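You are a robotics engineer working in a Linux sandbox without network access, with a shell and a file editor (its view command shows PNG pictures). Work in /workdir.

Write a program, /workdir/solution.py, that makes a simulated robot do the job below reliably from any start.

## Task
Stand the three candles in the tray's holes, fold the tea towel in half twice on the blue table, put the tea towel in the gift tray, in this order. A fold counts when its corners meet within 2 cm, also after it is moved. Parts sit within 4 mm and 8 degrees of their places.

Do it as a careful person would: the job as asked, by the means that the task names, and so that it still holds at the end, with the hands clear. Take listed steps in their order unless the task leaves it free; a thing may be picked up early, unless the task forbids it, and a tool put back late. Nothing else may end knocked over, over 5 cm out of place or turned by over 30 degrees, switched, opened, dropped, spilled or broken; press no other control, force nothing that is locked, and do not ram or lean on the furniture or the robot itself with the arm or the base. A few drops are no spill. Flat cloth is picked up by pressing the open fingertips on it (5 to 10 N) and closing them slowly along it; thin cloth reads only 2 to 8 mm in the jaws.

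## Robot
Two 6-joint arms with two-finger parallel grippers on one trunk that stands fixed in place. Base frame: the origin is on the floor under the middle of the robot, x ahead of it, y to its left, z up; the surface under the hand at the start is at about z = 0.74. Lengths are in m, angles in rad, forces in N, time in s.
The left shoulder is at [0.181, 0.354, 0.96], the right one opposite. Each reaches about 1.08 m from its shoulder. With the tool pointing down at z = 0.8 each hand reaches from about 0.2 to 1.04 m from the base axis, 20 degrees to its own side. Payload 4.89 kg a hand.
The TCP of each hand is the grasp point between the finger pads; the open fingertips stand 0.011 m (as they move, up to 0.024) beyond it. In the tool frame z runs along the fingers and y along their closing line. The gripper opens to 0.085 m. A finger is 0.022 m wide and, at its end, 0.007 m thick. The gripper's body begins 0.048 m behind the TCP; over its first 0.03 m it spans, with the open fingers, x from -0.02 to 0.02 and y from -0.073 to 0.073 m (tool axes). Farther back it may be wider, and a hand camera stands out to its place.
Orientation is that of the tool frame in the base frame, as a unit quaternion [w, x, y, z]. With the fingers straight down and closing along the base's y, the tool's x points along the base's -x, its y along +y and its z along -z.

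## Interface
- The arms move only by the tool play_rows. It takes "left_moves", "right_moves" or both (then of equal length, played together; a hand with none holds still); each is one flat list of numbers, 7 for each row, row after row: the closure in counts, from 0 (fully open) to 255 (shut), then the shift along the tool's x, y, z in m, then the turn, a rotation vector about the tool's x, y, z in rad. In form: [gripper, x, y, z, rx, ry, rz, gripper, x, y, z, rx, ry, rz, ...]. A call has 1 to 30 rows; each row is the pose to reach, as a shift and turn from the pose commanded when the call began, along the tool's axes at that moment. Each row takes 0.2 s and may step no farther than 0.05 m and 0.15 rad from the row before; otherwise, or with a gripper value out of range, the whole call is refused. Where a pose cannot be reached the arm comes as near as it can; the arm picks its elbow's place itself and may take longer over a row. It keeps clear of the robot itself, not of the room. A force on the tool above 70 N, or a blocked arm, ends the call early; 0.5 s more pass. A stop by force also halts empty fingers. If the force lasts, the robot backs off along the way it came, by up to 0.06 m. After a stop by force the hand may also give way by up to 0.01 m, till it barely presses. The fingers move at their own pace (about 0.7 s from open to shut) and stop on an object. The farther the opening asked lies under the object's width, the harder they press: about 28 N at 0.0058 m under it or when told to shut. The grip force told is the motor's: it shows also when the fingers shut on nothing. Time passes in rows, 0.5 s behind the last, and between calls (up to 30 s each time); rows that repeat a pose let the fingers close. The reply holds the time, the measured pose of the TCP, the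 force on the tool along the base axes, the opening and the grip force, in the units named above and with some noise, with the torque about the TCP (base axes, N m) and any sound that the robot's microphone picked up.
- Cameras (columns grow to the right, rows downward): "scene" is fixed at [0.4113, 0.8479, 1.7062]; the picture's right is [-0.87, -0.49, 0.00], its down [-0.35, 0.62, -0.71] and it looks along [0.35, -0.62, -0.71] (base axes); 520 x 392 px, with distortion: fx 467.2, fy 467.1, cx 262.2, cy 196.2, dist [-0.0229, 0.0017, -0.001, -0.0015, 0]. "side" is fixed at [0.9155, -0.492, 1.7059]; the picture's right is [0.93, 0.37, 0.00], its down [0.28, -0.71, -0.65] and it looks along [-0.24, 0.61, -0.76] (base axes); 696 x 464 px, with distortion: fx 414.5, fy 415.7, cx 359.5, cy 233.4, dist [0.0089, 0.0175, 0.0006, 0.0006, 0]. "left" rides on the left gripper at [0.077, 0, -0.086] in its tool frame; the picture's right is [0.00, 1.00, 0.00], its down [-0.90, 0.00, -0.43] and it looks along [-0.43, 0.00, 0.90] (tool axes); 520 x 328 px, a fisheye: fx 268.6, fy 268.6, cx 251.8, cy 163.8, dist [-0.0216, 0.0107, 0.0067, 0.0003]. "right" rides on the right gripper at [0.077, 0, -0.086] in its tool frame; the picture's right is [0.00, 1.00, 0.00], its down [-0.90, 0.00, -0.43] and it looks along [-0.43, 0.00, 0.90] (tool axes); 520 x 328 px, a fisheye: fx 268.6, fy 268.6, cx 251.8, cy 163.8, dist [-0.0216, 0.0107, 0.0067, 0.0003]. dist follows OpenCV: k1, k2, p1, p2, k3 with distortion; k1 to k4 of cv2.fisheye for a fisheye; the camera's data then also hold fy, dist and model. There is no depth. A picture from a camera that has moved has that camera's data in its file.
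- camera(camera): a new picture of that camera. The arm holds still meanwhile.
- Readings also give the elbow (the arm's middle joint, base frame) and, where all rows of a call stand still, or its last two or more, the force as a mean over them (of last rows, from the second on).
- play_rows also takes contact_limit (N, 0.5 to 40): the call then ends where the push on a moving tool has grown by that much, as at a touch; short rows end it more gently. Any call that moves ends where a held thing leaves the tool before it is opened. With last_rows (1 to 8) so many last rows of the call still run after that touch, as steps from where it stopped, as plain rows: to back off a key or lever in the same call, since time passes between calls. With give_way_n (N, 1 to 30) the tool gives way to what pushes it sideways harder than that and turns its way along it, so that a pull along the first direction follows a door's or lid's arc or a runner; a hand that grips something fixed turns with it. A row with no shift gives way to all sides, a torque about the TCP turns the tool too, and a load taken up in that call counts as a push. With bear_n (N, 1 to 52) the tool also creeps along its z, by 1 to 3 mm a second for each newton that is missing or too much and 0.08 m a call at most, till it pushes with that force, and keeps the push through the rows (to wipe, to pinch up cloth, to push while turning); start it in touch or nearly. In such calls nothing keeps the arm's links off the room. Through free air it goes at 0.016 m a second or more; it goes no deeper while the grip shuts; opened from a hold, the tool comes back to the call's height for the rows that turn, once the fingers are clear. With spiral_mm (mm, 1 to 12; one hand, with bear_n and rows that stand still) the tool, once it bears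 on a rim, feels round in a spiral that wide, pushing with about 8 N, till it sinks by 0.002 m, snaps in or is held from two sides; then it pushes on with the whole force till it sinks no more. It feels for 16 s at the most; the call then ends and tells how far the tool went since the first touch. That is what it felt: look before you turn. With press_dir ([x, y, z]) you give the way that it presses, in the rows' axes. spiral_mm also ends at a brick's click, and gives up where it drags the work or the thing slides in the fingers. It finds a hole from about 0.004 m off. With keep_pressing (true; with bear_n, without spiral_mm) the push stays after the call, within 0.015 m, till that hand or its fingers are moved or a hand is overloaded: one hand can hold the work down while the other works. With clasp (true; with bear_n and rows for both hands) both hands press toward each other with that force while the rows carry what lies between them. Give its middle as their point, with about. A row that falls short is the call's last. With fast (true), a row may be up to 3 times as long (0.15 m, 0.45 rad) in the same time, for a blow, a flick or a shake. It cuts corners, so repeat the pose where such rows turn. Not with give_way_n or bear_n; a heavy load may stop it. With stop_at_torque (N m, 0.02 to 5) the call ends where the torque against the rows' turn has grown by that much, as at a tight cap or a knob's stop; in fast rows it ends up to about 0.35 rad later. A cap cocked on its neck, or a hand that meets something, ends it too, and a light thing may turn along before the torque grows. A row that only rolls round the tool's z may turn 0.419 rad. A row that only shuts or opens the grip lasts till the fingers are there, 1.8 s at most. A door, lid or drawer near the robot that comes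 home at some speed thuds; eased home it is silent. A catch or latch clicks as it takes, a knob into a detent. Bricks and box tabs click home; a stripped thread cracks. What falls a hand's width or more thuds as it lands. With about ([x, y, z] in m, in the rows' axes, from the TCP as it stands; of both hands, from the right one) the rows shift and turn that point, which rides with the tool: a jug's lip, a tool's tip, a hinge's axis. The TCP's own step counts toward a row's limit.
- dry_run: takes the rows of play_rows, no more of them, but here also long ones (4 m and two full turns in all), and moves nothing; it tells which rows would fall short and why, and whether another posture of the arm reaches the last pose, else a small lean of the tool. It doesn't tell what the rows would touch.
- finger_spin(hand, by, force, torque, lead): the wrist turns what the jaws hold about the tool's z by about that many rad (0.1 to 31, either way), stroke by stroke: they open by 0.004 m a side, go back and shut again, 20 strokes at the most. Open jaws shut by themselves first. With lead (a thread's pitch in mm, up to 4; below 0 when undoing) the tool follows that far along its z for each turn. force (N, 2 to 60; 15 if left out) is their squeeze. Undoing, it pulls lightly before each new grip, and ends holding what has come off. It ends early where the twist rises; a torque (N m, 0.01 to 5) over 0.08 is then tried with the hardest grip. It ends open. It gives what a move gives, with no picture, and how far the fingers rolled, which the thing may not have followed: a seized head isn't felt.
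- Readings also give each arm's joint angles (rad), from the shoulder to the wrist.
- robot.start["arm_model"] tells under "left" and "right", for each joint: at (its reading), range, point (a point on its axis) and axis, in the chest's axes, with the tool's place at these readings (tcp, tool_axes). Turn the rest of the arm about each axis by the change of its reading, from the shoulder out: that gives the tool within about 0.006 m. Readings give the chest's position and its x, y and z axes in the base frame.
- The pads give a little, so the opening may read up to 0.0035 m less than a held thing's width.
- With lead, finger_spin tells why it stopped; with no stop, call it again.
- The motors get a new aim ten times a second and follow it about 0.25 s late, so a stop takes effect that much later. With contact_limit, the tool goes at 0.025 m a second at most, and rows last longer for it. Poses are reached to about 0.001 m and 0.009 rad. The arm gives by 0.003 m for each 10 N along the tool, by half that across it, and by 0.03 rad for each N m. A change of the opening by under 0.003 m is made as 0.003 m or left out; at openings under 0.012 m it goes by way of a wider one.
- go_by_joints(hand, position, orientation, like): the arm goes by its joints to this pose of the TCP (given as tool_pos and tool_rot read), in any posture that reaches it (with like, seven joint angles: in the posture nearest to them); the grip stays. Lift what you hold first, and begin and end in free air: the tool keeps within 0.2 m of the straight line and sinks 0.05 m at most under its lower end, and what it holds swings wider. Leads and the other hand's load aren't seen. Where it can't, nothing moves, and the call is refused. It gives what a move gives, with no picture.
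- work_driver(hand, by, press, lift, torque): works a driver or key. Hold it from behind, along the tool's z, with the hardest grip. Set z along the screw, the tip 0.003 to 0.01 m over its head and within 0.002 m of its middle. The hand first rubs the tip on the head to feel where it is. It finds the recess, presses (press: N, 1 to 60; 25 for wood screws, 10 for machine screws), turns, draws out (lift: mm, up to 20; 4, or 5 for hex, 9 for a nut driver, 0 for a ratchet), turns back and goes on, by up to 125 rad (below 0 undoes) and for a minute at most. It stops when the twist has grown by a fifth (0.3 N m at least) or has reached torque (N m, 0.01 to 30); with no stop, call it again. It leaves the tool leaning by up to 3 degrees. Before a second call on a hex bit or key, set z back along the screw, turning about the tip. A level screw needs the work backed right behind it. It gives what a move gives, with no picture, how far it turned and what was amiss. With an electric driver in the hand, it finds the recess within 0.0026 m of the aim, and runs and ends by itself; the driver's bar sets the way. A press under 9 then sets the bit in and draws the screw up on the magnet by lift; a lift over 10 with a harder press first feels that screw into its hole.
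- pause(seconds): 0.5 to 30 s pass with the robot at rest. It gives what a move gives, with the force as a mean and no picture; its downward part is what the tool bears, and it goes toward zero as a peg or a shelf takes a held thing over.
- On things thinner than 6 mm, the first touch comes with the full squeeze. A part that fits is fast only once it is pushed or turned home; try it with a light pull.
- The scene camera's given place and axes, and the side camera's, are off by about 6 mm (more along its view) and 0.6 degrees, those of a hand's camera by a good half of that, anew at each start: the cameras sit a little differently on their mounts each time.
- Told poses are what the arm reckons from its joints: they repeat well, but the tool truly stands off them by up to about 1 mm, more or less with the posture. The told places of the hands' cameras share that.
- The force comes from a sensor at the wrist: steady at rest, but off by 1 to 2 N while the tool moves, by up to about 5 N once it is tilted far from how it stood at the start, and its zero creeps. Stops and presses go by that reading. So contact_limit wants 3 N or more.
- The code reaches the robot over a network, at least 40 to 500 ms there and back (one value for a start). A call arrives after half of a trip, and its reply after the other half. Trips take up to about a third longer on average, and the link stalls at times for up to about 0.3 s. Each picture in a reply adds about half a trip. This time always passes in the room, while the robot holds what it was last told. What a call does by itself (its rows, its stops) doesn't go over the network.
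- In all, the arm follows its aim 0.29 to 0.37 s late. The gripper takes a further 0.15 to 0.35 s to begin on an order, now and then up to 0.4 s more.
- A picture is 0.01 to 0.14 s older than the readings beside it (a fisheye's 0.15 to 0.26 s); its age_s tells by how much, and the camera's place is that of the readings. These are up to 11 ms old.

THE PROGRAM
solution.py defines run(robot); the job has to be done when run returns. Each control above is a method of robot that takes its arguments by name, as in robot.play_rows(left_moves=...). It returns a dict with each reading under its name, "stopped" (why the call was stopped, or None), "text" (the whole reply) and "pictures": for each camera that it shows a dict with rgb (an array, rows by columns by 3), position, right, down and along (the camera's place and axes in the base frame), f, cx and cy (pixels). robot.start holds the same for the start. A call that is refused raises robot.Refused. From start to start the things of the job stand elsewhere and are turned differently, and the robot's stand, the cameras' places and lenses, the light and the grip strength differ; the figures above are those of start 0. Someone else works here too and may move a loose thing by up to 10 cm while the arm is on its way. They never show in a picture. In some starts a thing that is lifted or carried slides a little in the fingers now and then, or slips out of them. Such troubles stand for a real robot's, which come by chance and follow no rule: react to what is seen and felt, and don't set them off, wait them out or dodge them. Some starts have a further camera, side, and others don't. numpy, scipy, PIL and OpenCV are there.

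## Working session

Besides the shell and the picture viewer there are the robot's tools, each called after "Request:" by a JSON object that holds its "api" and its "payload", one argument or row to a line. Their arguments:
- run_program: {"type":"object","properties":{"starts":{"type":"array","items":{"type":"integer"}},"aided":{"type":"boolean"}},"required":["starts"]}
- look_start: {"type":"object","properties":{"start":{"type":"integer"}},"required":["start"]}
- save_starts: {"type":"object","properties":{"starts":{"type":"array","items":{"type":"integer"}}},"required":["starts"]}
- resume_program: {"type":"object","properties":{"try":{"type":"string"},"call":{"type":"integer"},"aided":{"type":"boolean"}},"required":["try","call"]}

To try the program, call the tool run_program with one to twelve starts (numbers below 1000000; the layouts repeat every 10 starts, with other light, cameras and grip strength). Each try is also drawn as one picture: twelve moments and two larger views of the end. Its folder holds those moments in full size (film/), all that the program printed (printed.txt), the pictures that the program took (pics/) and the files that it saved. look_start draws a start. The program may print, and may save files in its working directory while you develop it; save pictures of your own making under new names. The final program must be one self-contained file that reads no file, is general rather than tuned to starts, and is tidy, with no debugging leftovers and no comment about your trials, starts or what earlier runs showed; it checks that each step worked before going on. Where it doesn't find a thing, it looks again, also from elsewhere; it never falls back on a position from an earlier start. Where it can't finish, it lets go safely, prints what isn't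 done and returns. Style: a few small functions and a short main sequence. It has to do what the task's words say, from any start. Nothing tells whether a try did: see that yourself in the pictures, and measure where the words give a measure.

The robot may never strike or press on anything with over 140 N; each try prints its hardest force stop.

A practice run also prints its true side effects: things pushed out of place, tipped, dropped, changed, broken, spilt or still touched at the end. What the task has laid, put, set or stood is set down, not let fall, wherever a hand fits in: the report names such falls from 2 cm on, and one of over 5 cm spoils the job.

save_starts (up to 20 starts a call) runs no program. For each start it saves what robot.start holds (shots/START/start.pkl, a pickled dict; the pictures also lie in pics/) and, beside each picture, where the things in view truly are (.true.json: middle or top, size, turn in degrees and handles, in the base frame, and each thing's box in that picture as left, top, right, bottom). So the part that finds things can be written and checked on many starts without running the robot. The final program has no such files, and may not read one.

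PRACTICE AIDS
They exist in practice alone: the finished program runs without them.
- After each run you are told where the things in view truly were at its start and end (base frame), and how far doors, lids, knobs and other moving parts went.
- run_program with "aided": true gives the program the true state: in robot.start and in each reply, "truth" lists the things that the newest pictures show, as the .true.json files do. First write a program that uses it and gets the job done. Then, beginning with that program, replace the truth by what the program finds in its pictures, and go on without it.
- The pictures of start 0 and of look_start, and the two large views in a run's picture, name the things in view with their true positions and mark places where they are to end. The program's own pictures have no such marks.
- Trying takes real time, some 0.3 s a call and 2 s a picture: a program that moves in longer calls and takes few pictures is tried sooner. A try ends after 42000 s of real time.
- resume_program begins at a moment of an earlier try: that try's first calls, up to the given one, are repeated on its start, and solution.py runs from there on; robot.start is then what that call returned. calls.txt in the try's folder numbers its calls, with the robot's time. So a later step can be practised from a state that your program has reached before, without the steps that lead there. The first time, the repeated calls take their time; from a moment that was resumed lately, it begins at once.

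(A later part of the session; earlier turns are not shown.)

Request:
{"api": "run_program", "payload": {
  "starts": [100,101,102,103,104,105,106,107,108,109,110,111],
  "aided": true
}}

```text
start 100: the program ran to its end; ended at 622 s after 240 calls; force stops 0; side effects: gift towel is still touched; picture: runs/017_start100/film.png
truly, at the start (base frame, m): amber candle middle [0.885, 0.536, 0.775], turned 33.0 degrees; amber candle middle [0.749, 0.362, 0.775], turned -16.0 degrees; amber candle middle [0.906, 0.397, 0.775], turned 48.0 degrees; tea towel middle [0.901, 0.202, 0.765], its own corners [[1.019, 0.278, 0.741], [0.942, 0.158, 0.741], [0.789, 0.153, 0.741], [0.863, 0.262, 0.792]], 23% lying open; blue table top [0.98, 0.12, 0.74], turned -90.0 degrees; gift tray top [0.825, -0.215, 0.745], turned -90.0 degrees
truly, at the end (base frame, m): amber candle middle [1.01, -0.143, 0.78], turned -22.0 degrees; amber candle middle [1.012, -0.289, 0.78], turned -66.0 degrees; amber candle middle [1.011, -0.215, 0.78], turned 0.0 degrees; tea towel middle [0.762, 0.422, 0.74], its own corners [[0.747, 0.359, 0.741], [0.624, 0.5, 0.596], [0.579, 0.381, 0.704], [1.008, 0.425, 0.763]], 40% lying open; blue table top [0.98, 0.12, 0.74], turned -90.0 degrees; gift tray top [0.826, -0.215, 0.745], turned -90.0 degrees; gift tray middle [0.866, -0.215, 0.76], turned -90.0 degrees; ribbon spool middle [1.236, 0.559, 0.75], turned -89.0 degrees; gift box middle [1.234, 0.675, 0.758], turned -89.0 degrees; ribbon spool middle [1.232, -0.288, 0.75], turned -95.0 degrees; washi tape roll middle [1.259, -0.374, 0.747], turned -88.0 degrees

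start 101: the program ran to its end; ended at 644 s after 246 calls; force stops 0; side effects: none; picture: runs/017_start101/film.png
truly, at the start (base frame, m): amber candle middle [0.776, -0.135, 0.775], turned -27.0 degrees; amber candle middle [0.883, -0.255, 0.775], turned -168.0 degrees; amber candle middle [0.828, -0.33, 0.775], turned 164.0 degrees; tea towel middle [0.634, -0.41, 0.765], its own corners [[0.774, -0.461, 0.741], [0.638, -0.466, 0.741], [0.543, -0.347, 0.746], [0.672, -0.269, 0.741]], 25% lying open; blue table top [0.707, -0.608, 0.74], turned -135.0 degrees; gift tray top [0.361, -0.735, 0.745], turned -135.0 degrees; gift tray middle [0.389, -0.764, 0.76], turned -135.0 degrees
truly, at the end (base frame, m): amber candle middle [0.493, -0.865, 0.78], turned -94.0 degrees; amber candle middle [0.543, -0.812, 0.78], turned 142.0 degrees; amber candle middle [0.439, -0.918, 0.78], turned 105.0 degrees; tea towel middle [0.628, -0.365, 0.749], its own corners [[0.579, -0.346, 0.76], [0.507, -0.273, 0.741], [0.505, -0.263, 0.703], [0.544, -0.317, 0.756]], 23% lying open; blue table top [0.707, -0.608, 0.74], turned -135.0 degrees; gift tray top [0.361, -0.735, 0.745], turned -135.0 degrees

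start 102: the program ran to its end; ended at 641 s after 236 calls; force stops 0; side effects: none; picture: runs/017_start102/film.png
truly, at the start (base frame, m): amber candle middle [0.776, 0.403, 0.775], turned -129.0 degrees; amber candle middle [0.91, 0.201, 0.775], turned -69.0 degrees; amber candle middle [0.666, 0.258, 0.775], turned 165.0 degrees; tea towel middle [0.846, 0.015, 0.764], its own corners [[0.977, 0.08, 0.741], [0.869, -0.035, 0.741], [0.717, -0.025, 0.741], [0.857, 0.107, 0.764]], 23% lying open; blue table top [0.93, -0.03, 0.74], turned -90.0 degrees; gift tray top [0.775, -0.365, 0.745], turned -90.0 degrees
truly, at the end (base frame, m): amber candle middle [0.961, -0.291, 0.78], turned 176.0 degrees; amber candle middle [0.961, -0.364, 0.78], turned -113.0 degrees; amber candle middle [0.96, -0.438, 0.78], turned 115.0 degrees; tea towel middle [0.89, 0.06, 0.749], its own corners [[0.69, -0.004, 0.741], [0.965, 0.287, 0.741], [0.741, 0.101, 0.741], [0.941, -0.163, 0.741]], 46% lying open; blue table top [0.93, -0.03, 0.74], turned -90.0 degrees; gift tray top [0.775, -0.365, 0.745], turned -90.0 degrees; gift tray middle [0.815, -0.365, 0.76], turned -90.0 degrees; ribbon spool middle [1.186, 0.409, 0.75], turned -89.0 degrees; gift box middle [1.184, 0.525, 0.758], turned -89.0 degrees; ribbon spool middle [1.182, -0.438, 0.75], turned -95.0 degrees

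start 103: the program ran to its end; ended at 645 s after 280 calls; force stops 0; side effects: none; picture: runs/017_start103/film.png
truly, at the start (base frame, m): amber candle middle [0.85, 0.51, 0.775], turned -94.0 degrees; amber candle middle [0.977, 0.351, 0.775], turned 175.0 degrees; amber candle middle [0.702, 0.506, 0.775], turned 164.0 degrees; tea towel middle [0.73, 0.155, 0.764], its own corners [[0.851, 0.257, 0.741], [0.782, 0.121, 0.741], [0.623, 0.076, 0.741], [0.681, 0.262, 0.751]], 27% lying open; blue table top [0.93, 0.07, 0.74], turned -90.0 degrees; gift tray top [0.775, -0.265, 0.745], turned -90.0 degrees; gift tray middle [0.815, -0.265, 0.76], turned -90.0 degrees
truly, at the end (base frame, m): amber candle middle [0.909, 0.56, 0.762], turned -82.0 degrees; amber candle middle [0.958, -0.264, 0.78], turned 133.0 degrees; amber candle middle [0.957, -0.338, 0.78], turned 103.0 degrees; tea towel middle [0.837, 0.185, 0.746], its own corners [[0.981, -0.044, 0.758], [0.915, 0.312, 0.741], [0.672, 0.291, 0.741], [0.637, 0.01, 0.741]], 65% lying open; blue table top [0.93, 0.07, 0.74], turned -90.0 degrees; gift tray top [0.775, -0.265, 0.745], turned -90.0 degrees; gift tray middle [0.815, -0.265, 0.76], turned -90.0 degrees; ribbon spool middle [1.186, 0.509, 0.75], turned -89.0 degrees; ribbon spool middle [1.182, -0.338, 0.75], turned -95.0 degrees; gift box middle [1.184, 0.625, 0.758], turned -89.0 degrees; washi tape roll middle [1.209, -0.424, 0.747], turned -88.0 degrees

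start 104: the program crashed; ended at 390 s after 181 calls; force stops 0; side effects: none; picture: runs/017_start104/film.png
truly, at the start (base frame, m): amber candle middle [0.827, 0.371, 0.775], turned -161.0 degrees; amber candle middle [0.921, 0.363, 0.775], turned -11.0 degrees; amber candle middle [0.768, 0.184, 0.775], turned -103.0 degrees; tea towel middle [0.946, 0.028, 0.765], its own corners [[1.045, 0.14, 0.741], [0.991, 0.003, 0.741], [0.846, -0.046, 0.741], [0.916, 0.082, 0.798]], 22% lying open; blue table top [1.03, -0.03, 0.74], turned -90.0 degrees; gift tray top [0.875, -0.365, 0.745], turned -90.0 degrees
truly, at the end (base frame, m): amber candle middle [1.061, -0.366, 0.78], turned 145.0 degrees; amber candle middle [1.059, -0.292, 0.78], turned -65.0 degrees; amber candle middle [1.061, -0.438, 0.78], turned -144.0 degrees; tea towel middle [0.834, -0.119, 0.744], its own corners [[0.714, -0.204, 0.747], [0.714, -0.195, 0.742], [0.718, -0.203, 0.741], [0.757, -0.239, 0.741]], 28% lying open; blue table top [1.03, -0.03, 0.74], turned -90.0 degrees; gift tray top [0.875, -0.365, 0.745], turned -90.0 degrees; gift tray middle [0.915, -0.365, 0.76], turned -90.0 degrees
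Traceback (most recent call last):
  File "solution.py", line 1588, in run
    scoop(arms, packet[0])
    ~~~~~^^^^^^^^^^^^^^^^^
  File "solution.py", line 1399, in scoop
    press_on(arms, {"right": pose(openings[0])}, openings[0])
    ~~~~~~~~^^^^^^^^^^^^^^^^^^^^^^^^^^^^^^^^^^^^^^^^^^^^^^^^^
  File "solution.py", line 1091, in press_on
    go(arms, {hand: raised(pose, pose[2] + 0.025) for hand, pose in poses.items()}, opening)
    ~~^^^^^^^^^^^^^^^^^^^^^^^^^^^^^^^^^^^^^^^^^^^^^^^^^^^^^^^^^^^^^^^^^^^^^^^^^^^^^^^^^^^^^^
  File "solution.py", line 597, in go
    raise Stuck
<run_path>.Stuck

start 105: the program ran to its end; ended at 601 s after 261 calls; force stops 0; side effects: none; picture: runs/017_start105/film.png
truly, at the start (base frame, m): amber candle middle [0.794, 0.245, 0.775], turned 112.0 degrees; amber candle middle [0.681, 0.401, 0.775], turned 148.0 degrees; amber candle middle [0.9, 0.287, 0.775], turned -167.0 degrees; tea towel middle [0.816, 0.043, 0.763], its own corners [[0.943, 0.12, 0.741], [0.861, -0.001, 0.741], [0.704, -0.029, 0.741], [0.783, 0.124, 0.758]], 23% lying open; blue table top [0.93, -0.03, 0.74], turned -90.0 degrees; gift tray top [0.775, -0.365, 0.745], turned -90.0 degrees; gift tray middle [0.815, -0.365, 0.76], turned -90.0 degrees
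truly, at the end (base frame, m): amber candle middle [0.962, -0.44, 0.78], turned 68.0 degrees; amber candle middle [0.962, -0.366, 0.78], turned 85.0 degrees; amber candle middle [0.962, -0.292, 0.78], turned 146.0 degrees; tea towel middle [0.671, 0.287, 0.75], its own corners [[0.721, 0.027, 0.741], [0.725, 0.444, 0.742], [0.716, 0.522, 0.743], [0.649, 0.189, 0.741]], 46% lying open; blue table top [0.93, -0.03, 0.74], turned -90.0 degrees; gift tray top [0.779, -0.365, 0.745], turned -90.0 degrees

start 106: the program ran to its end; ended at 810 s after 312 calls; force stops 3, the hardest at 86 N; side effects: blue table r3 was pushed out of place; blue table r2 was pushed out of place; picture: runs/017_start106/film.png
truly, at the start (base frame, m): amber candle middle [0.86, 0.249, 0.775], turned -47.0 degrees; amber candle middle [0.982, 0.297, 0.775], turned 72.0 degrees; amber candle middle [0.778, 0.225, 0.775], turned -70.0 degrees; tea towel middle [0.774, -0.097, 0.763], its own corners [[0.892, -0.006, 0.741], [0.829, -0.136, 0.741], [0.655, -0.16, 0.741], [0.755, -0.02, 0.774]], 24% lying open; blue table top [0.93, -0.13, 0.74], turned -90.0 degrees; gift tray top [0.775, -0.465, 0.745], turned -90.0 degrees; gift tray middle [0.815, -0.465, 0.76], turned -90.0 degrees
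truly, at the end (base frame, m): amber candle middle [1.196, -0.525, 0.781], turned -113.0 degrees; amber candle middle [1.233, -0.461, 0.781], turned 0.0 degrees; amber candle middle [1.155, -0.589, 0.781], turned -147.0 degrees; tea towel middle [0.776, -0.485, 0.748], its own corners [[0.684, -0.524, 0.757], [0.586, -0.481, 0.745], [0.697, -0.562, 0.746], [0.696, -0.56, 0.748]], 24% lying open; blue table top [0.93, -0.13, 0.74], turned -90.0 degrees; gift tray top [1.038, -0.428, 0.748], turned -122.0 degrees; gift tray middle [1.072, -0.449, 0.763], turned -122.0 degrees

start 107: the program ran to its end; ended at 664 s after 274 calls; force stops 0; side effects: none; picture: runs/017_start107/film.png
truly, at the start (base frame, m): amber candle middle [0.839, 0.218, 0.775], turned 136.0 degrees; amber candle middle [0.713, 0.261, 0.775], turned 138.0 degrees; amber candle middle [0.827, 0.315, 0.775], turned -84.0 degrees; tea towel middle [0.836, 0.011, 0.764], its own corners [[0.957, 0.085, 0.741], [0.861, -0.041, 0.741], [0.731, -0.012, 0.741], [0.823, 0.061, 0.79]], 23% lying open; blue table top [0.98, -0.08, 0.74], turned -90.0 degrees; gift tray top [0.825, -0.415, 0.745], turned -90.0 degrees
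truly, at the end (base frame, m): amber candle middle [1.008, -0.412, 0.78], turned 98.0 degrees; amber candle middle [1.008, -0.488, 0.78], turned 87.0 degrees; amber candle middle [1.012, -0.339, 0.78], turned -134.0 degrees; tea towel middle [0.826, 0.425, 0.749], its own corners [[0.664, 0.428, 0.741], [0.793, 0.441, 0.746], [0.688, 0.467, 0.741], [0.702, 0.491, 0.744]], 28% lying open; blue table top [0.98, -0.08, 0.74], turned -90.0 degrees; gift tray top [0.825, -0.41, 0.745], turned -91.0 degrees; gift box middle [1.234, 0.475, 0.758], turned -89.0 degrees; ribbon spool middle [1.236, 0.359, 0.75], turned -89.0 degrees

start 108: the program ran to its end; ended at 629 s after 246 calls; force stops 0; side effects: none; picture: runs/017_start108/film.png
truly, at the start (base frame, m): amber candle middle [0.829, 0.578, 0.775], turned 94.0 degrees; amber candle middle [0.913, 0.55, 0.775], turned 41.0 degrees; amber candle middle [0.778, 0.49, 0.775], turned 105.0 degrees; tea towel middle [0.855, 0.067, 0.762], its own corners [[0.979, 0.164, 0.741], [0.894, 0.039, 0.741], [0.728, 0.017, 0.741], [0.807, 0.142, 0.768]], 23% lying open; blue table top [0.98, 0.07, 0.74], turned -90.0 degrees; gift tray top [0.825, -0.265, 0.745], turned -90.0 degrees
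truly, at the end (base frame, m): amber candle middle [1.011, -0.264, 0.78], turned 28.0 degrees; amber candle middle [1.011, -0.19, 0.78], turned -16.0 degrees; amber candle middle [1.009, -0.339, 0.78], turned 45.0 degrees; tea towel middle [0.864, 0.179, 0.743], its own corners [[0.737, 0.439, 0.745], [0.709, -0.037, 0.754], [0.999, -0.036, 0.743], [0.982, 0.383, 0.742]], 79% lying open; blue table top [0.98, 0.07, 0.74], turned -90.0 degrees; gift tray top [0.826, -0.264, 0.745], turned -90.0 degrees; gift tray middle [0.866, -0.265, 0.76], turned -90.0 degrees; ribbon spool middle [1.236, 0.509, 0.75], turned -89.0 degrees; gift box middle [1.234, 0.625, 0.758], turned -89.0 degrees; ribbon spool middle [1.232, -0.338, 0.75], turned -95.0 degrees; washi tape roll middle [1.259, -0.424, 0.747], turned -88.0 degrees

start 109: the program ran to its end; ended at 629 s after 250 calls; force stops 0; side effects: none; picture: runs/017_start109/film.png
truly, at the start (base frame, m): amber candle middle [0.64, 0.277, 0.775], turned 176.0 degrees; amber candle middle [1.047, 0.446, 0.775], turned -91.0 degrees; amber candle middle [0.898, 0.38, 0.775], turned 147.0 degrees; tea towel middle [0.75, 0.089, 0.763], its own corners [[0.891, 0.159, 0.741], [0.775, 0.043, 0.741], [0.642, 0.102, 0.741], [0.65, 0.223, 0.741]], 27% lying open; blue table top [0.93, 0.07, 0.74], turned -90.0 degrees; gift tray top [0.775, -0.265, 0.745], turned -90.0 degrees; gift tray middle [0.815, -0.265, 0.76], turned -90.0 degrees
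truly, at the end (base frame, m): amber candle middle [0.96, -0.338, 0.78], turned 131.0 degrees; amber candle middle [0.961, -0.191, 0.78], turned -136.0 degrees; amber candle middle [0.961, -0.264, 0.78], turned 97.0 degrees; tea towel middle [0.917, 0.151, 0.747], its own corners [[0.718, -0.018, 0.754], [0.818, 0.178, 0.765], [0.937, 0.377, 0.745], [0.955, -0.053, 0.742]], 41% lying open; blue table top [0.93, 0.07, 0.74], turned -90.0 degrees; gift tray top [0.775, -0.265, 0.745], turned -90.0 degrees; gift tray middle [0.815, -0.265, 0.76], turned -90.0 degrees; ribbon spool middle [1.186, 0.509, 0.75], turned -89.0 degrees; gift box middle [1.184, 0.625, 0.758], turned -89.0 degrees; ribbon spool middle [1.182, -0.338, 0.75], turned -95.0 degrees; washi tape roll middle [1.209, -0.424, 0.747], turned -88.0 degrees

start 110: the program ran to its end; ended at 648 s after 256 calls; force stops 0; side effects: none; picture: runs/017_start110/film.png
truly, at the start (base frame, m): amber candle middle [0.885, 0.536, 0.775], turned 33.0 degrees; amber candle middle [0.749, 0.362, 0.775], turned -16.0 degrees; amber candle middle [0.906, 0.397, 0.775], turned 48.0 degrees; tea towel middle [0.901, 0.202, 0.765], its own corners [[1.019, 0.278, 0.741], [0.942, 0.158, 0.741], [0.789, 0.153, 0.741], [0.863, 0.262, 0.792]], 23% lying open; blue table top [0.98, 0.12, 0.74], turned -90.0 degrees; gift tray top [0.825, -0.215, 0.745], turned -90.0 degrees; gift tray middle [0.865, -0.215, 0.76], turned -90.0 degrees
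truly, at the end (base frame, m): amber candle middle [1.008, -0.14, 0.78], turned -22.0 degrees; amber candle middle [1.009, -0.289, 0.78], turned -64.0 degrees; amber candle middle [1.008, -0.215, 0.78], turned 0.0 degrees; tea towel middle [0.964, 0.223, 0.752], its own corners [[0.996, 0.429, 0.744], [0.94, 0.037, 0.741], [0.997, 0.003, 0.741], [0.976, 0.449, 0.742]], 24% lying open; blue table top [0.98, 0.12, 0.74], turned -90.0 degrees; gift tray top [0.825, -0.215, 0.745], turned -90.0 degrees; gift tray middle [0.865, -0.215, 0.76], turned -90.0 degrees; ribbon spool middle [1.236, 0.559, 0.75], turned -89.0 degrees; gift box middle [1.234, 0.675, 0.758], turned -89.0 degrees; ribbon spool middle [1.232, -0.288, 0.75], turned -95.0 degrees

start 111: the program ran to its end; ended at 654 s after 209 calls; force stops 0; side effects: none; picture: runs/017_start111/film.png
truly, at the start (base frame, m): amber candle middle [0.776, -0.135, 0.775], turned -27.0 degrees; amber candle middle [0.883, -0.255, 0.775], turned -168.0 degrees; amber candle middle [0.828, -0.33, 0.775], turned 164.0 degrees; tea towel middle [0.634, -0.41, 0.765], its own corners [[0.774, -0.461, 0.741], [0.638, -0.466, 0.741], [0.543, -0.347, 0.746], [0.672, -0.269, 0.741]], 25% lying open; blue table top [0.707, -0.608, 0.74], turned -135.0 degrees; gift tray top [0.361, -0.735, 0.745], turned -135.0 degrees; gift tray middle [0.389, -0.764, 0.76], turned -135.0 degrees
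truly, at the end (base frame, m): amber candle middle [0.491, -0.866, 0.78], turned -91.0 degrees; amber candle middle [0.542, -0.812, 0.78], turned 142.0 degrees; amber candle middle [0.439, -0.918, 0.78], turned 104.0 degrees; tea towel middle [0.799, -0.207, 0.751], its own corners [[0.989, 0.001, 0.741], [0.683, -0.351, 0.766], [0.58, -0.364, 0.741], [0.849, -0.159, 0.741]], 29% lying open; blue table top [0.707, -0.608, 0.74], turned -135.0 degrees; gift tray top [0.361, -0.735, 0.745], turned -135.0 degrees
```

```bash
cd /workdir; for d in runs/017_*; do echo "=== $d"; grep -E "CANDLES|share|chosen|STRIP|== strip|STUCK|SHORT|ends|PACKET|== packet|== tray|no packet|HOVER|VARIANT" $d/log.txt | sed -E 's/^#([0-9]+) \[[0-9]+s clk ([0-9]+)\.[0-9]\]/\2/' | cut -c1-130 | tr '\n' ';' | sed 's/corners //g; s/share //g; s/chosen //g' | fold -w 4000; echo; done | cut -c1-2400
```

```text
=== runs/017_start100
142 CANDLES True;146 0.23 [] ;146 l0:0.43/15;178 0.31 [] ;178 l0:0.46/36 r2:0.49/48;215 0.58 [0.96] ;215 El3:0.96/4 r2:0.44/33;252 0.74 [0.98, 0.93] ;252 El0:0.98/3 r1:0.26/5;288 0.70 [0.83] ;288 El3:0.83/6 r2:0.51/19;327 0.71 [0.88, 0.83] ;327 El0:0.88/1 r1:0.51/3;365 0.72 [0.75] ;365 El3:0.75/2 r2:0.25/27;399 0.69 [0.97, 0.84] ;399 El0:0.97/2 r1:0.32/4;432 0.70 [0.76] ;432 El3:0.76/2 r2:0.27/69;471 0.66 [0.92] ;471 El0:0.92/3 r1:0.55/26;509 0.71 [0.76] ;509 El3:0.76/3 r2:0.23/73;544 0.60 [0.8] ;544 El0:0.80/2 r1:0.27/26;583 0.71 [0.89] ;583 El3:0.89/1 r2:0.28/3;602 SHORT 0.306  l:[ 0.733  0.306  0.851  0.762 -0.001  0.009] w=0.0035 F=[-0.5 -0.6 -0.8];602 SHORT 0.309  r:[ 0.772 -0.037  0.851 -0.654 -0.003  0.001] w=0.0009 F=[ 0.3 -1.   0.1];
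=== runs/017_start101
119 CANDLES True;124 0.26 [0.77] ;124 l3:0.77/9;163 0.52 [0.72] ;163 El3:0.44/78 r1:0.72/49;199 0.54 [0.96, 0.84] ;199 El3:0.51/11 r2:0.84/5;237 0.97 [0.95] ;237 El0:0.95/23 r1:0.31/9;275 0.94 [0.86, 0.77, 0.74] ;275 El3:0.37/44 r2:0.86/3;315 0.69 [0.91, 0.78] ;315 El3:0.91/27 r1:0.39/67;356 0.54 [0.96] ;356 El0:0.96/6 r1:0.29/15;397 0.72 [0.79] ;397 El3:0.36/37 r1:0.79/92;437 0.59 [0.84] ;437 El0:0.84/8 r1:0.30/18;475 0.95 [0.73, 0.72] FLAT;478 ends [array([-253.,  177.]), array([240., 177.])] true [[-245, 277], [227, 330], [245, 2], [-242, 6]] off [array([-237.,  177.;514 == strip: [[242, 3, 1], [-236, 2, 5], [-248, 2, 0], [242, 20, 0]] open 0.5 top 0.758 pairs [13, 17, 478, 478, 490, 490];514 STRIP depths [176, 176, 178, 184, 184, 182] length 0.496 [1.0, 0.99, 0.98, 0.77];514 !HOVER 0.005;514 !VARIANT {'sweep': 0.025, 'speed': 0.08};562 PACKET lengths [252, 249, 247] widths [174, 182, 180];562 == packet: [[-78, -250, 5], [-69, -245, 0], [-77, -249, 2], [-68, -250, 3]] open 0.25 top 0.773 pairs [4, 6, 9, 9, 10, 12];575 !VARIANT {'sweep': 0.04, 'speed': 0.08};590 PACKET lengths [250, 246, 238] widths [176, 188, 193];590 == packet: [[-82, -242, 1], [-58, -250, 0], [-63, -250, 1], [-52, -249, 5]] open 0.26 top 0.779 pairs [5, 8, 12, 20, 25, 31];603 !VARIANT {'sweep': 0.04, 'speed': 0.2};614 PACKET lengths [78, 147, 209] widths [177, 202, 32];614 == packet: [[43, -194, 0], [99, -175, 5], [143, -185, -75], [74, -237, -29]] open 0.25 top 0.778 pairs [59, 60, 75, 92, 98, 12;628 !VARIANT {'sweep': 0.04, 'speed': 0.08};643 == no packet 0.20: [[579, -346, 760], [507, -273, 741], [505, -263, 703], [544, -317, 756]] open 0.23 top 0.787 pairs [39, 46,;
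=== runs/017_start102
127 CANDLES True;130 0.24 [] ;130 l0:0.49/38;163 0.42 [0.97, 0.79, 0.73] ;163 l0:0.97/37 r2:0.79/50;195 0.58 [0.82] ;195 El3:0.82/3 r2:0.51/23;233 0.47 [] ;233 l3:0.54/62;267 0.36 [0.77] ;267 l3:0.53/44 r1:0.77/21;301 0.50 [0.98, 0.77] ;301 El3:0.40/57 r2:0.98/4;339 0.73 [0.96, 0.9] ;339 El0:0.96/3 r1:0.90/3;387 0.31 [] ;387 l1:0.59/42;425 0.36 [] ;425 l1:0.53/37 r0:0.60/131;463 0.41 [0.83, 0.75, 0.74] ;463 l0:0.83/19;495 0.47 [0.9, 0.79] ;495 l0:0.90/2 r2:0.79/3;535 0.60 [0.94, 0.77, 0.72] ;535 El3:0.94/1 r2:0.77/5;572 0.42 [0.74] ;572 l1:0.74/3;607 0.42 [] ;607 l1:0.44/28 r3:0.52/2;
=== runs/017_start103
239 CANDLES False;242 0.26 [] ;242 l0:0.54/5;275 0.33 [] ;275 l0:0.56/29 r2:0.55/4;316 0.58 [0.87] ;316 El0:0.48/32 r1:0.87/2;354 0.41 [0.93, 0.75] ;354 l2:0.93/0;390 0.34 [0.81] ;390 l2:0.81/3 r0:0.60/1;425 0.55 [0.93, 0.82, 0.73] ;425 El2:0.43/43 r3:0.82/1;463 0.38 [] ;463 l2:0.60/8;499 0.34 [0.75] ;499 l2:0.60/6 r3:0.75/134;536 0.69 [0.84, 0.78] ;536 El1:0.84/2 r0:0.78/6;573 0.76 [0.97, 0.7] ;573 El2:0.27/38 r3:0.97/0;610 0.64 [0.99, 0.95] ;610 El1:0.30/17 r0:0.99/2;
=== runs/017_start104
126 CANDLES True;129 0.23 [] ;129 l0:0.54/12;163 0.45 [] ;163 l0:0.45/4 r2:0.50/6;193 0.63 [0.88, 0.86, 0.71] ;193 El3:0.86/5 r2:0.88/73;230 0.64 [0.88, 0.81] ;230 El0:0.81/1 r1:0.88/2;266 0.81 [0.97, 0.84, 0.8] FLAT;268 ends [array([239., 177.]), array([-237.,  177.])] true [[237, 289], [-191, 257], [-244, -1], [244, 0]] off [array([223., 177.];300 == strip: [[246, 8, 0], [-249, 18, 0], [-245, 2, 7], [239, 4, 1]] open 0.51 top 0.762 pairs [8, 18, 484, 488, 491, 495];300 STRIP depths [177, 177, 174, 170, 171, 178] length 0.497 [1.0, 0.93, 0.82];300 !HOVER 0.005;300 !VARIANT {'sweep': 0.025, 'speed': 0.2};332 PACKET lengths [246, 250, 256] widths [181, 181, 185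];332 == packet: [[-95, -242, 3], [-89, -242, 1], [-101, -232, 0], [-96, -235, 4]] open 0.25 top 0.773 pairs [6, 6, 8, 10, 12, 16];345 !VARIANT {'sweep': 0.04, 'speed': 0.08};360 PACKET lengths [261, 257, 253] widths [178, 193, 198];360 == packet: [[-63, -260, 6], [-54, -260, 1], [-63, -257, 0], [-104, -224, 0]] open 0.28 top 0.76 pairs [7, 9, 10, 53, 55, 62];367 SHORT 0.017  r:[ 0.94  -0.122  0.766  1.71   0.551  0.056] w=0.0424 F=[ 0.1 -0.3  2.3];371 !VARIANT {'sweep': 0.025, 'speed': 0.2};381 PACKET lengths [245, 259, 252] widths [180, 194, 199];381 == packet: [[-54, -264, 6], [-46, -262, 1], [-54, -260, 0], [-97, -228, 0]] open 0.28 top 0.762 pairs [7, 9, 10, 53, 56, 62];389 STUCK;
=== runs/017_start105
128 CANDLES True;132 0.22 [] ;132 l0:0.55/6;162 0.37 [0.98] ;162 l0:0.50/16 r2:0.98/4;197 0.54 [0.89] ;197 El3:0.89/5 r2:0.47/2;233 0.78 [0.88, 0.76] ;233 El0:0.88/2 r1:0.76/2;267 0.80 [0.92, 0.77, 0.72] FLAT;269 ends [array([240., 177.]), array([-234.,  177.])] true [[250, 280], [-219, 192], [-246, 3], [243, 3]] off [array([224., 177.]);301 == strip: [[222, 7, 0], [-241, 155, 0], [-242, 4, 1], [240, 4, 2]] open 0.48 top 0.762 pairs [19, 151, 464, 482, 485, 504];301 STRIP depths [164, 165, 168, 168, 171, 174] length 0.490 [1.0, 0.96, 0.84, 0.82];301 !HOVER 0.008;301 !VARIANT {'sweep': 0.04, 'speed': 0.08};345 PACKET lengths [241, 248, 250] widths [156, 176, 174];345 == packet: [[-106, -230, 0], [-8, -201, 9], [-90, -211, 0], [-101, -231, 3]] open 0.23 top 0.772 pairs [6, 24, 25, 83, 98, 103;357 !VARIANT {'sweep': 0.025, 'speed': 0.2};367 PACKET lengths [238, 246, 252] widths [177, 189, 184];367 == packet: [[-99, -224, 2], [-10, -206, 5], [-116, -218, 0], [-88, -229, 4]] open 0.26 top 0.773 pairs [12, 18, 30, 81, 91, 10;379 !VARIANT {'sweep': 0.025, 'speed': 0.08};394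 PACKET lengths [243, 243, 251] widths [168, 176, 174];394 == packet: [[-75, -227, 2], [-37, -241, 8], [-97, -240, 0], [-102, -223, 3]] open 0.25 top 0.769 pairs [18, 25, 27, 42, 61, 68;406 !VARIANT {'sweep': 0.04, 'speed': 0.2};416 PACKET lengths [247, 248, 252] widths [174, 186, 202];416 == packet: [[-75, -244, 3], [-44, -243, 6], [-105, -241, 0], [-80, -224, 3]] open 0.27 top 0.768 pairs [21, 30, 30, 31, 41, 61;428 !VARIANT {'sweep': 0.025, 'speed': 0.2};441 PACKET lengths [256, 254, 257] widths [172, 182, 195];441 == packet: [[-66, -248, 2], [-29, -250, 9], [-87, -253, 0], [-66, -224, 5]] open 0.27 top 0.77 pairs [21, 24, 37, 38, 45, 59];454 !VARIANT {'sweep': 0.025, 'speed': 0.2};465 PACKET lengths [256, 254, 255] widths [168, 168, 172];465 == tray: [[-61, -252, 7], [-23, -250, 14], [-85, -254, 5], [-45, -222, 11]] open 0.25 top 0.777 pairs [24, 34, 36, 39, 51, 63];480 !VARIANT {'sweep': 0.04, 'speed': 0.2};490 PACKET lengths [259, 254, 247] widths [158, 187, 158];490 == tray: [[-15, -245, 20], [-4, -240, 18], [-56, -254, 34], [-32, -209, 9]] open 0.25 top 0.783 pairs [12, 41, 42, 45, 56, 57];505 !VARIANT {'sweep': 0.025, 'speed': 0.2};516 PACKET lengths [255, 256, 254] widths [157, 165, 166];516 == tray: [[-33, -241, 24], [-25, -240, 18], [-75, -243, 37], [5, -198, 14]] open 0.23 top 0.783 
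=== runs/017_start106
136 CANDLES True;140 0.25 [] ;140 l0:0.48/15;175 0.39 [] ;175 l0:0.60/99 r2:0.60/3;210 0.23 [] ;210 l0:0.35/89;247 0.32 [] ;247 l3:0.60/150;269 SHORT 0.016  l:[ 0.712 -0.191  1.347  0.014  0.601 -0.571] w=0.0021 F=[1.  2.  0.8];284 0.30 [0.95, 0.75] ;284 l0:0.95/2;323 0.38 [] ;323 l0:0.40/34 r2:0.60/7;359 0.60 [0.82, 0.81, 0.81] ;359 El0:0.28/51 r1:0.82/6;397 0.72 [0.92, 0.7] ;397 El3:0.53/33 r2:0.92/4;435 0.81 [0.98, 0.92, 0.84] FLAT;438 ends [array([234., 177.]), array([-236.,  177.])] true [[244, 2], [-246, 2], [-248, 272], [223, 249]] off [array([218., 177.]);471 == strip: [[246, 2, 3], [-245, 4, 0], [-247, 11, 0], [246, 8, 2]] open 0.52 top 0.753 pairs [6, 7, 491, 491, 493, 493];471 STRIP depths [180, 176, 173, 173, 178, 180] length 0.496 [1.0, 0.99, 0.99, 0.94];471 !HOVER 0.008;471 !VARIANT {'sweep': 0.04, 'speed': 0.08};510 PACKET lengths [256, 252, 252] widths [180, 178, 185];510 == packet: [[-80, -250, 4], [-68, -247, 0], [-63, -251, 1], [-65, -255, 7]] open 0.26 top 0.767 pairs [7, 7, 11, 13, 16, 17];523 !VARIANT {'sweep': 0.025, 'speed': 0.08};539 PACKET lengths [252, 250, 250] widths [174, 180, 184];539 == packet: [[-89, -243, 7], [-78, -250, 1], [-82, -243, 1], [-80, -246, 7]] open 0.26 top 0.756 pairs [7, 7, 8, 9, 9, 14];552 !VARIANT {'sweep': 0.025, 'speed': 0.08};568 PACKET lengths [258, 254, 248] widths [178, 186, 186];568 == packet: [[-86, -234, 6], [-62, -256, 2], [-96, -229, 0], [-82, -235, 5]] open 0.26 top 0.775 pairs [4, 12, 16, 29, 33, 43];582 !VARIANT {'sweep': 0.025, 'speed': 0.08};598 PACKET lengths [266, 261, 252] widths [178, 180, 181];598 == packet: [[-99, -217, 1], [-60, -264, 7], [-77, -216, 1], [-95, -218, 2]] open 0.25 top 0.77 pairs [4, 18, 22, 52, 58, 61];610 !VARIANT {'sweep': 0.04, 'speed': 0.08};628 PACKET lengths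 [239, 264, 255] widths [182, 178, 184];628 == packet: [[-109, -209, 4], [-55, -268, 7], [-95, -209, 0], [-106, -211, 4]] open 0.25 top 0.77 pairs [4, 12, 15, 71, 76, 80];642 !VARIANT {'sweep': 0.04, 'speed': 0.2};654 PACKET lengths [236, 263, 252] widths [172, 168, 132];654 == tray: [[-63, -201, 26], [-54, -268, 14], [-114, -191, 5], [-111, -186, 11]] open 0.24 top 0.781 pairs [8, 53, 57, 69, 98, 1;669 !VARIANT {'sweep': 0.025, 'speed': 0.08};680 SHORT 0.025  r:[ 0.86  -0.464  0.804  1.554 -0.002  0.038] w=0.0036 F=[-4.9 -0.2  2.7];686 PACKET lengths [208, 227, 104] widths [205, 162, 65];686 == tray: [[-110, -
=== runs/017_start107
111 CANDLES True;114 0.22 [0.73] ;114 l3:0.73/77;149 0.37 [] ;149 l0:0.52/52 r2:0.50/48;189 0.50 [0.79, 0.76] ;189 El3:0.79/4 r2:0.37/82;225 0.34 [] ;225 l3:0.50/54;256 0.39 [0.78] ;256 l3:0.55/5 r1:0.53/84;292 0.60 [0.98, 0.71] ;292 El0:0.98/2 r1:0.36/32;328 0.74 [0.98, 0.92] ;328 El3:0.92/4 r2:0.98/1;362 0.79 [0.94, 0.82] FLAT;365 ends [array([228., 176.]), array([-227.,  176.])] true [[244, -2], [-244, 0], [-228, 272], [223, 239]] off [array([212., 176.];397 == strip: [[241, 6, 0], [-244, 2, 0], [-240, 9, 0], [248, 41, 1]] open 0.49 top 0.77 pairs [8, 37, 481, 484, 489, 493];397 STRIP depths [180, 177, 177, 175, 174, 178] length 0.496 [1.0, 0.99, 0.93, 0.79];397 !HOVER 0.008;397 !VARIANT {'sweep': 0.04, 'speed': 0.2};433 PACKET lengths [251, 256, 252] widths [177, 180, 186];433 == packet: [[-82, -241, 0], [-71, -249, 1], [-68, -251, 2], [-52, -256, 5]] open 0.26 top 0.767 pairs [4, 14, 16, 17, 20, 33];445 !VARIANT {'sweep': 0.025, 'speed': 0.08};460 PACKET lengths [252, 255, 254] widths [166, 190, 195];460 == packet: [[-107, -225, 0], [-59, -251, 0], [-72, -251, 1], [-67, -251, 5]] open 0.26 top 0.779 pairs [6, 9, 13, 43, 47, 54];472 !VARIANT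 {'sweep': 0.04, 'speed': 0.08};487 PACKET lengths [242, 257, 250] widths [182, 163, 186];487 == packet: [[-63, -221, 20], [-39, -259, 1], [-58, -257, 1], [-50, -258, 4]] open 0.24 top 0.774 pairs [9, 12, 19, 42, 43, 49];499 !VARIANT {'sweep': 0.04, 'speed': 0.08};513 PACKET lengths [256, 258, 254] widths [174, 161, 165];513 == packet: [[-34, -219, 9], [-54, -266, 5], [-64, -255, 6], [-44, -255, 5]] open 0.24 top 0.768 pairs [14, 15, 20, 38, 47, 51];526 !VARIANT {'sweep': 0.04, 'speed': 0.08};543 PACKET lengths [264, 257, 256] widths [175, 172, 179];543 == packet: [[-42, -215, 9], [-70, -263, 7], [-80, -249, 6], [-56, -252, 4]] open 0.26 top 0.769 pairs [17, 18, 24, 40, 51, 56];554 SHORT 0.366  r:[ 0.828 -0.184  0.934  1.602  0.001  0.004] w=0.0000 F=[-0.7  0.8 -0.6];557 !VARIANT {'sweep': 0.04, 'speed': 0.08};572 PACKET lengths [250, 257, 256] widths [188, 178, 180];572 == tray: [[-42, -215, 9], [-70, -264, 7], [-80, -250, 6], [-56, -253, 4]] open 0.27 top 0.766 pairs [17, 18, 24, 41, 51, 56];583 PACKET lengths [252, 257, 256] widths [189, 178, 180];583 == tray: [[-42, -215, 9], [-70, -264, 7], [-80, -250, 6], [-56, -253, 4]] open 0.27 top 0.766 pairs [17, 18, 24, 41, 51, 56];593 PACKET lengths [250, 257, 256] widths
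=== runs/017_start108
130 CANDLES True;132 0.24 [] ;132 l0:0.59/9;164 0.31 [0.71] ;164 l0:0.46/12 r2:0.71/33;198 0.68 [0.91, 0.85, 0.8] ;198 El3:0.85/3 r2:0.91/4;217 SHORT 0.285  l:[ 0.757  0.392  0.861  0.942 -0.002  0.001] w=0.0029 F=[ 0.2 -0.1 -0.7];217 SHORT 0.297  r:[ 0.85  -0.025  0.86  -0.387 -0.002 -0.002] w=0.0000 F=[-0.2  0.5 -0.2];237 0.29 [] ;237 l0:0.60/74;268 0.30 [] ;268 l3:0.56/5;302 0.34 [] ;302 l3:0.47/28 r1:0.54/29;339 0.57 [0.97, 0.76] ;339 El3:0.46/26 r2:0.76/3;375 0.78 [0.89] ;375 l2:0.89/25;407 0.32 [0.72] ;407 l2:0.52/52 r3:0.72/29;443 0.58 [0.98] ;443 l0:0.98/3;481 0.39 [0.92, 0.81] ;481 l0:0.81/15 r2:0.92/3;519 0.58 [1.0, 0.75] ;519 El3:1.00/1 r2:0.60/4;555 0.84 [0.98, 0.73] ;555 El0:0.98/3 r1:0.44/14;592 0.82 [0.79, 0.76, 0.71] FLAT;595 ends [array([238., 177.]), array([-238.,  177.])] true [[241, 277], [-224, 245], [-248, 2], [241, -1]] off [array([222., 177.];595 El3:0.76/1 r2:0.79/5;
=== runs/017_start109
157 CANDLES True;161 0.26 [0.87] ;161 l3:0.87/3;197 0.42 [0.74] ;197 l3:0.51/7 r1:0.74/34;236 0.53 [0.97, 0.96] ;236 El3:0.40/8 r2:0.96/2;275 0.68 [0.95] ;275 El0:0.26/86 r1:0.95/1;311 0.70 [0.86, 0.79] ;311 El3:0.49/7 r2:0.86/1;345 0.73 [0.86] ;345 El0:0.25/50 r1:0.86/4;374 SHORT 0.002  l:[ 0.944  0.328  0.769 -0.01   0.002  0.002] w=0.0000 F=[-0.4 -0.1 -0.4];374 SHORT 0.003  r:[ 0.938 -0.038  0.772 -0.001  0.186  0.078] w=0.0024 F=[-1.2 -0.8  1.1];375 SHORT 0.001  l:[ 0.944  0.328  0.768 -0.01   0.004  0.002] w=0.0000 F=[-0.4 -0.3 -0.4];375 SHORT 0.001  r:[ 0.937 -0.038  0.77  -0.001  0.186  0.078] w=0.0024 F=[-1.3 -0.2  0.7];383 0.81 [0.95, 0.88] ;383 El3:0.35/50 r2:0.95/2;416 0.75 [0.94, 0.91] ;416 El0:0.26/47 r1:0.94/1;456 0.31 [] ;456 l3:0.60/11;487 0.33 [] ;487 l3:0.57/6 r1:0.57/29;524 0.44 [0.98, 0.97] ;524 l2:0.98/3;560 0.48 [0.91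, 0.76, 0.71] ;560 l2:0.48/11 r0:0.91/1;597 0.58 [0.86, 0.76] ;597 El2:0.46/33 r3:0.86/2;
=== runs/017_start110
133 CANDLES True;136 0.24 [] ;136 l0:0.45/16;172 0.39 [0.98] ;172 l0:0.47/2 r2:0.98/2;208 0.57 [0.91, 0.88] ;208 El3:0.91/4 r2:0.45/20;246 0.83 [0.87, 0.85, 0.85] FLAT;249 ends [array([240., 177.]), array([-242.,  177.])] true [[244, -1], [-245, 0], [-196, 272], [242, 244]] off [array([224., 177.];284 == strip: [[-248, 18, 3], [243, 3, 0], [243, 5, 12], [-244, 5, 7]] open 0.5 top 0.768 pairs [12, 14, 487, 487, 491, 491];284 STRIP depths [168, 172, 172, 174, 174, 176] length 0.502 [0.98, 0.85, 0.85, 0.83];288 0.50 [0.83, 0.81, 0.76] ;288 El3:0.76/3 r2:0.81/4;325 0.62 [0.88, 0.8, 0.72] ;325 El3:0.38/5 r1:0.80/1;362 0.41 [0.85] ;362 l2:0.85/4;398 0.42 [0.79] ;398 l2:0.49/20 r3:0.79/1;437 0.97 [0.8, 0.8] FLAT;440 ends [array([248., 177.]), array([-246.,  177.])] true [[-244, 1], [240, -1], [216, 318], [-233, 332]] off [array([232., 177.];473 == strip: [[248, 29, 0], [-241, 17, 2], [-247, 5, 0], [238, 7, 5]] open 0.46 top 0.772 pairs [14, 25, 479, 485, 489, 495];473 STRIP depths [158, 154, 157, 159, 163, 170] length 0.500 [0.88, 0.85, 0.8, 0.71];476 0.46 [0.86, 0.79, 0.78, 0.71] ;476 El2:0.86/3 r3:0.78/1;513 0.51 [0.96, 0.92] ;513 El2:0.92/121 r0:0.96/117;545 0.51 [0.74, 0.74] ;545 El1:0.40/26 r0:0.74/5;579 0.40 [0.8, 0.79] ;579 l0:0.80/38;613 0.28 [0.91, 0.72] ;613 l0:0.91/6 r2:0.51/51;
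=== runs/017_start111
113 CANDLES True;118 0.25 [0.8] ;118 l3:0.80/3;158 0.50 [] ;158 l3:0.60/12 r1:0.51/47;200 0.54 [1.0, 0.85] ;200 El3:0.43/47 r2:0.85/6;244 0.77 [0.9] ;244 El0:0.56/10 r1:0.90/7;286 0.56 [0.78] ;286 l0:0.46/81;328 0.43 [] ;328 l0:0.60/86 r2:0.59/31;367 0.44 [0.77] ;367 l0:0.77/49;409 0.42 [0.82] ;409 l0:0.60/26 r2:0.82/4;451 0.44 [] ;451 l3:0.43/57;491 0.43 [0.74] ;491 l3:0.49/58 r2:0.74/32;533 0.38 [0.93, 0.76] ;533 l3:0.93/2;574 0.43 [] ;574 l3:0.42/9 r1:0.45/15;618 0.53 [0.78] ;618 l0:0.78/6;
```

```bash
cd /workdir && cat t10.py; diff src_013/towel.py <(cat src/towel.py src/fold1.py); python3 t10.py 's([2-9])$' 8 017_start100 017_start109 017_start102 017_start108
```

```text
exec(open('dev2.py').read())
# usage: tagregex cols starts...
ims=[]; cols=int(sys.argv[2])
for d in sys.argv[3:]:
    row=[]
    for t,c,tc,sc in maps(d,sys.argv[1])[:cols]:
        im=np.ascontiguousarray(np.clip(c.rgb,0,255).astype(np.uint8))
        if tc is not None:
            for k,p in enumerate(tc):
                q=np.unravel_index(np.linalg.norm(c.grid-p[:2],axis=-1).argmin(),c.mask.shape); cv2.circle(im,(int(q[1]),int(q[0])),5,[(255,0,0),(0,160,0),(0,0,255),(0,0,0)][k],2)
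        r,q=np.argwhere(c.mask).mean(axis=0).astype(int); im=np.pad(im,((200,200),(200,200),(0,0)))
        im=cv2.resize(im[r+200-115:r+200+105,q+200-165:q+200+165][::-1,::-1],None,fx=0.72,fy=0.72,interpolation=cv2.INTER_AREA)
        row.append(label(im,f"{d[9:]} {t} {c.share:.2f}"))
    ims+=row+[row[0]*0]*(cols-len(row))
grid(ims,cols)
173c173,174
<     return reach_margin(hand, xy) > -0.015 and edge_margin(scene, xy) > 0.015 and free_margin(scene, xy) > -0.02
---
>     return (reach_margin(hand, xy) > -0.03 and edge_margin(scene, xy) > 0.015 and scene.fixtures.query(xy)[0] > 0.01
>             and (on_tray_floor(scene.tray, xy, 0.06) or not in_tray(scene.tray, xy, 0.04)))
208,209c209,211
<     """The likeliest corner that a hand can pinch, or else any place on the cloth's outline; by hand."""
<     inner = [blunt_corner(place, unit(cloth.points.mean(axis=0) - place + 1e-9), 0) for place in cloth.rim[::20]]
---
>     """The likeliest corner that a hand can pinch, or else a place on the cloth's outline or inside it; by hand."""
>     inner = [blunt_corner(place, unit(cloth.points.mean(axis=0) - place + 1e-9), likeness)
>              for places, likeness in ((cloth.rim[::20], 0), (cloth.points[::200], -0.1)) for place in places]
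286c288
<     for sign, v in itertools.product((1, -1), (0.06, 0.12, 0.16, 0.19)):
---
>     for sign, v in itertools.product((1, -1), (0.06, 0.12, 0.16, 0.19, 0.21)):
323,324c325
<     side_look(arms, "pinch1", edge)  # dev
<     length, slack = TOWEL_WIDTH / 2 - 0.022, np.linalg.norm(hand_gap(arms)) - 0.006
---
>     length, slack = TOWEL_WIDTH / 2 - 0.005, np.linalg.norm(hand_gap(arms)) - 0.006
330d330
<     side_look(arms, "hung1", lane)  # dev
333d332
<     side_look(arms, "laid1", lane)  # dev
```

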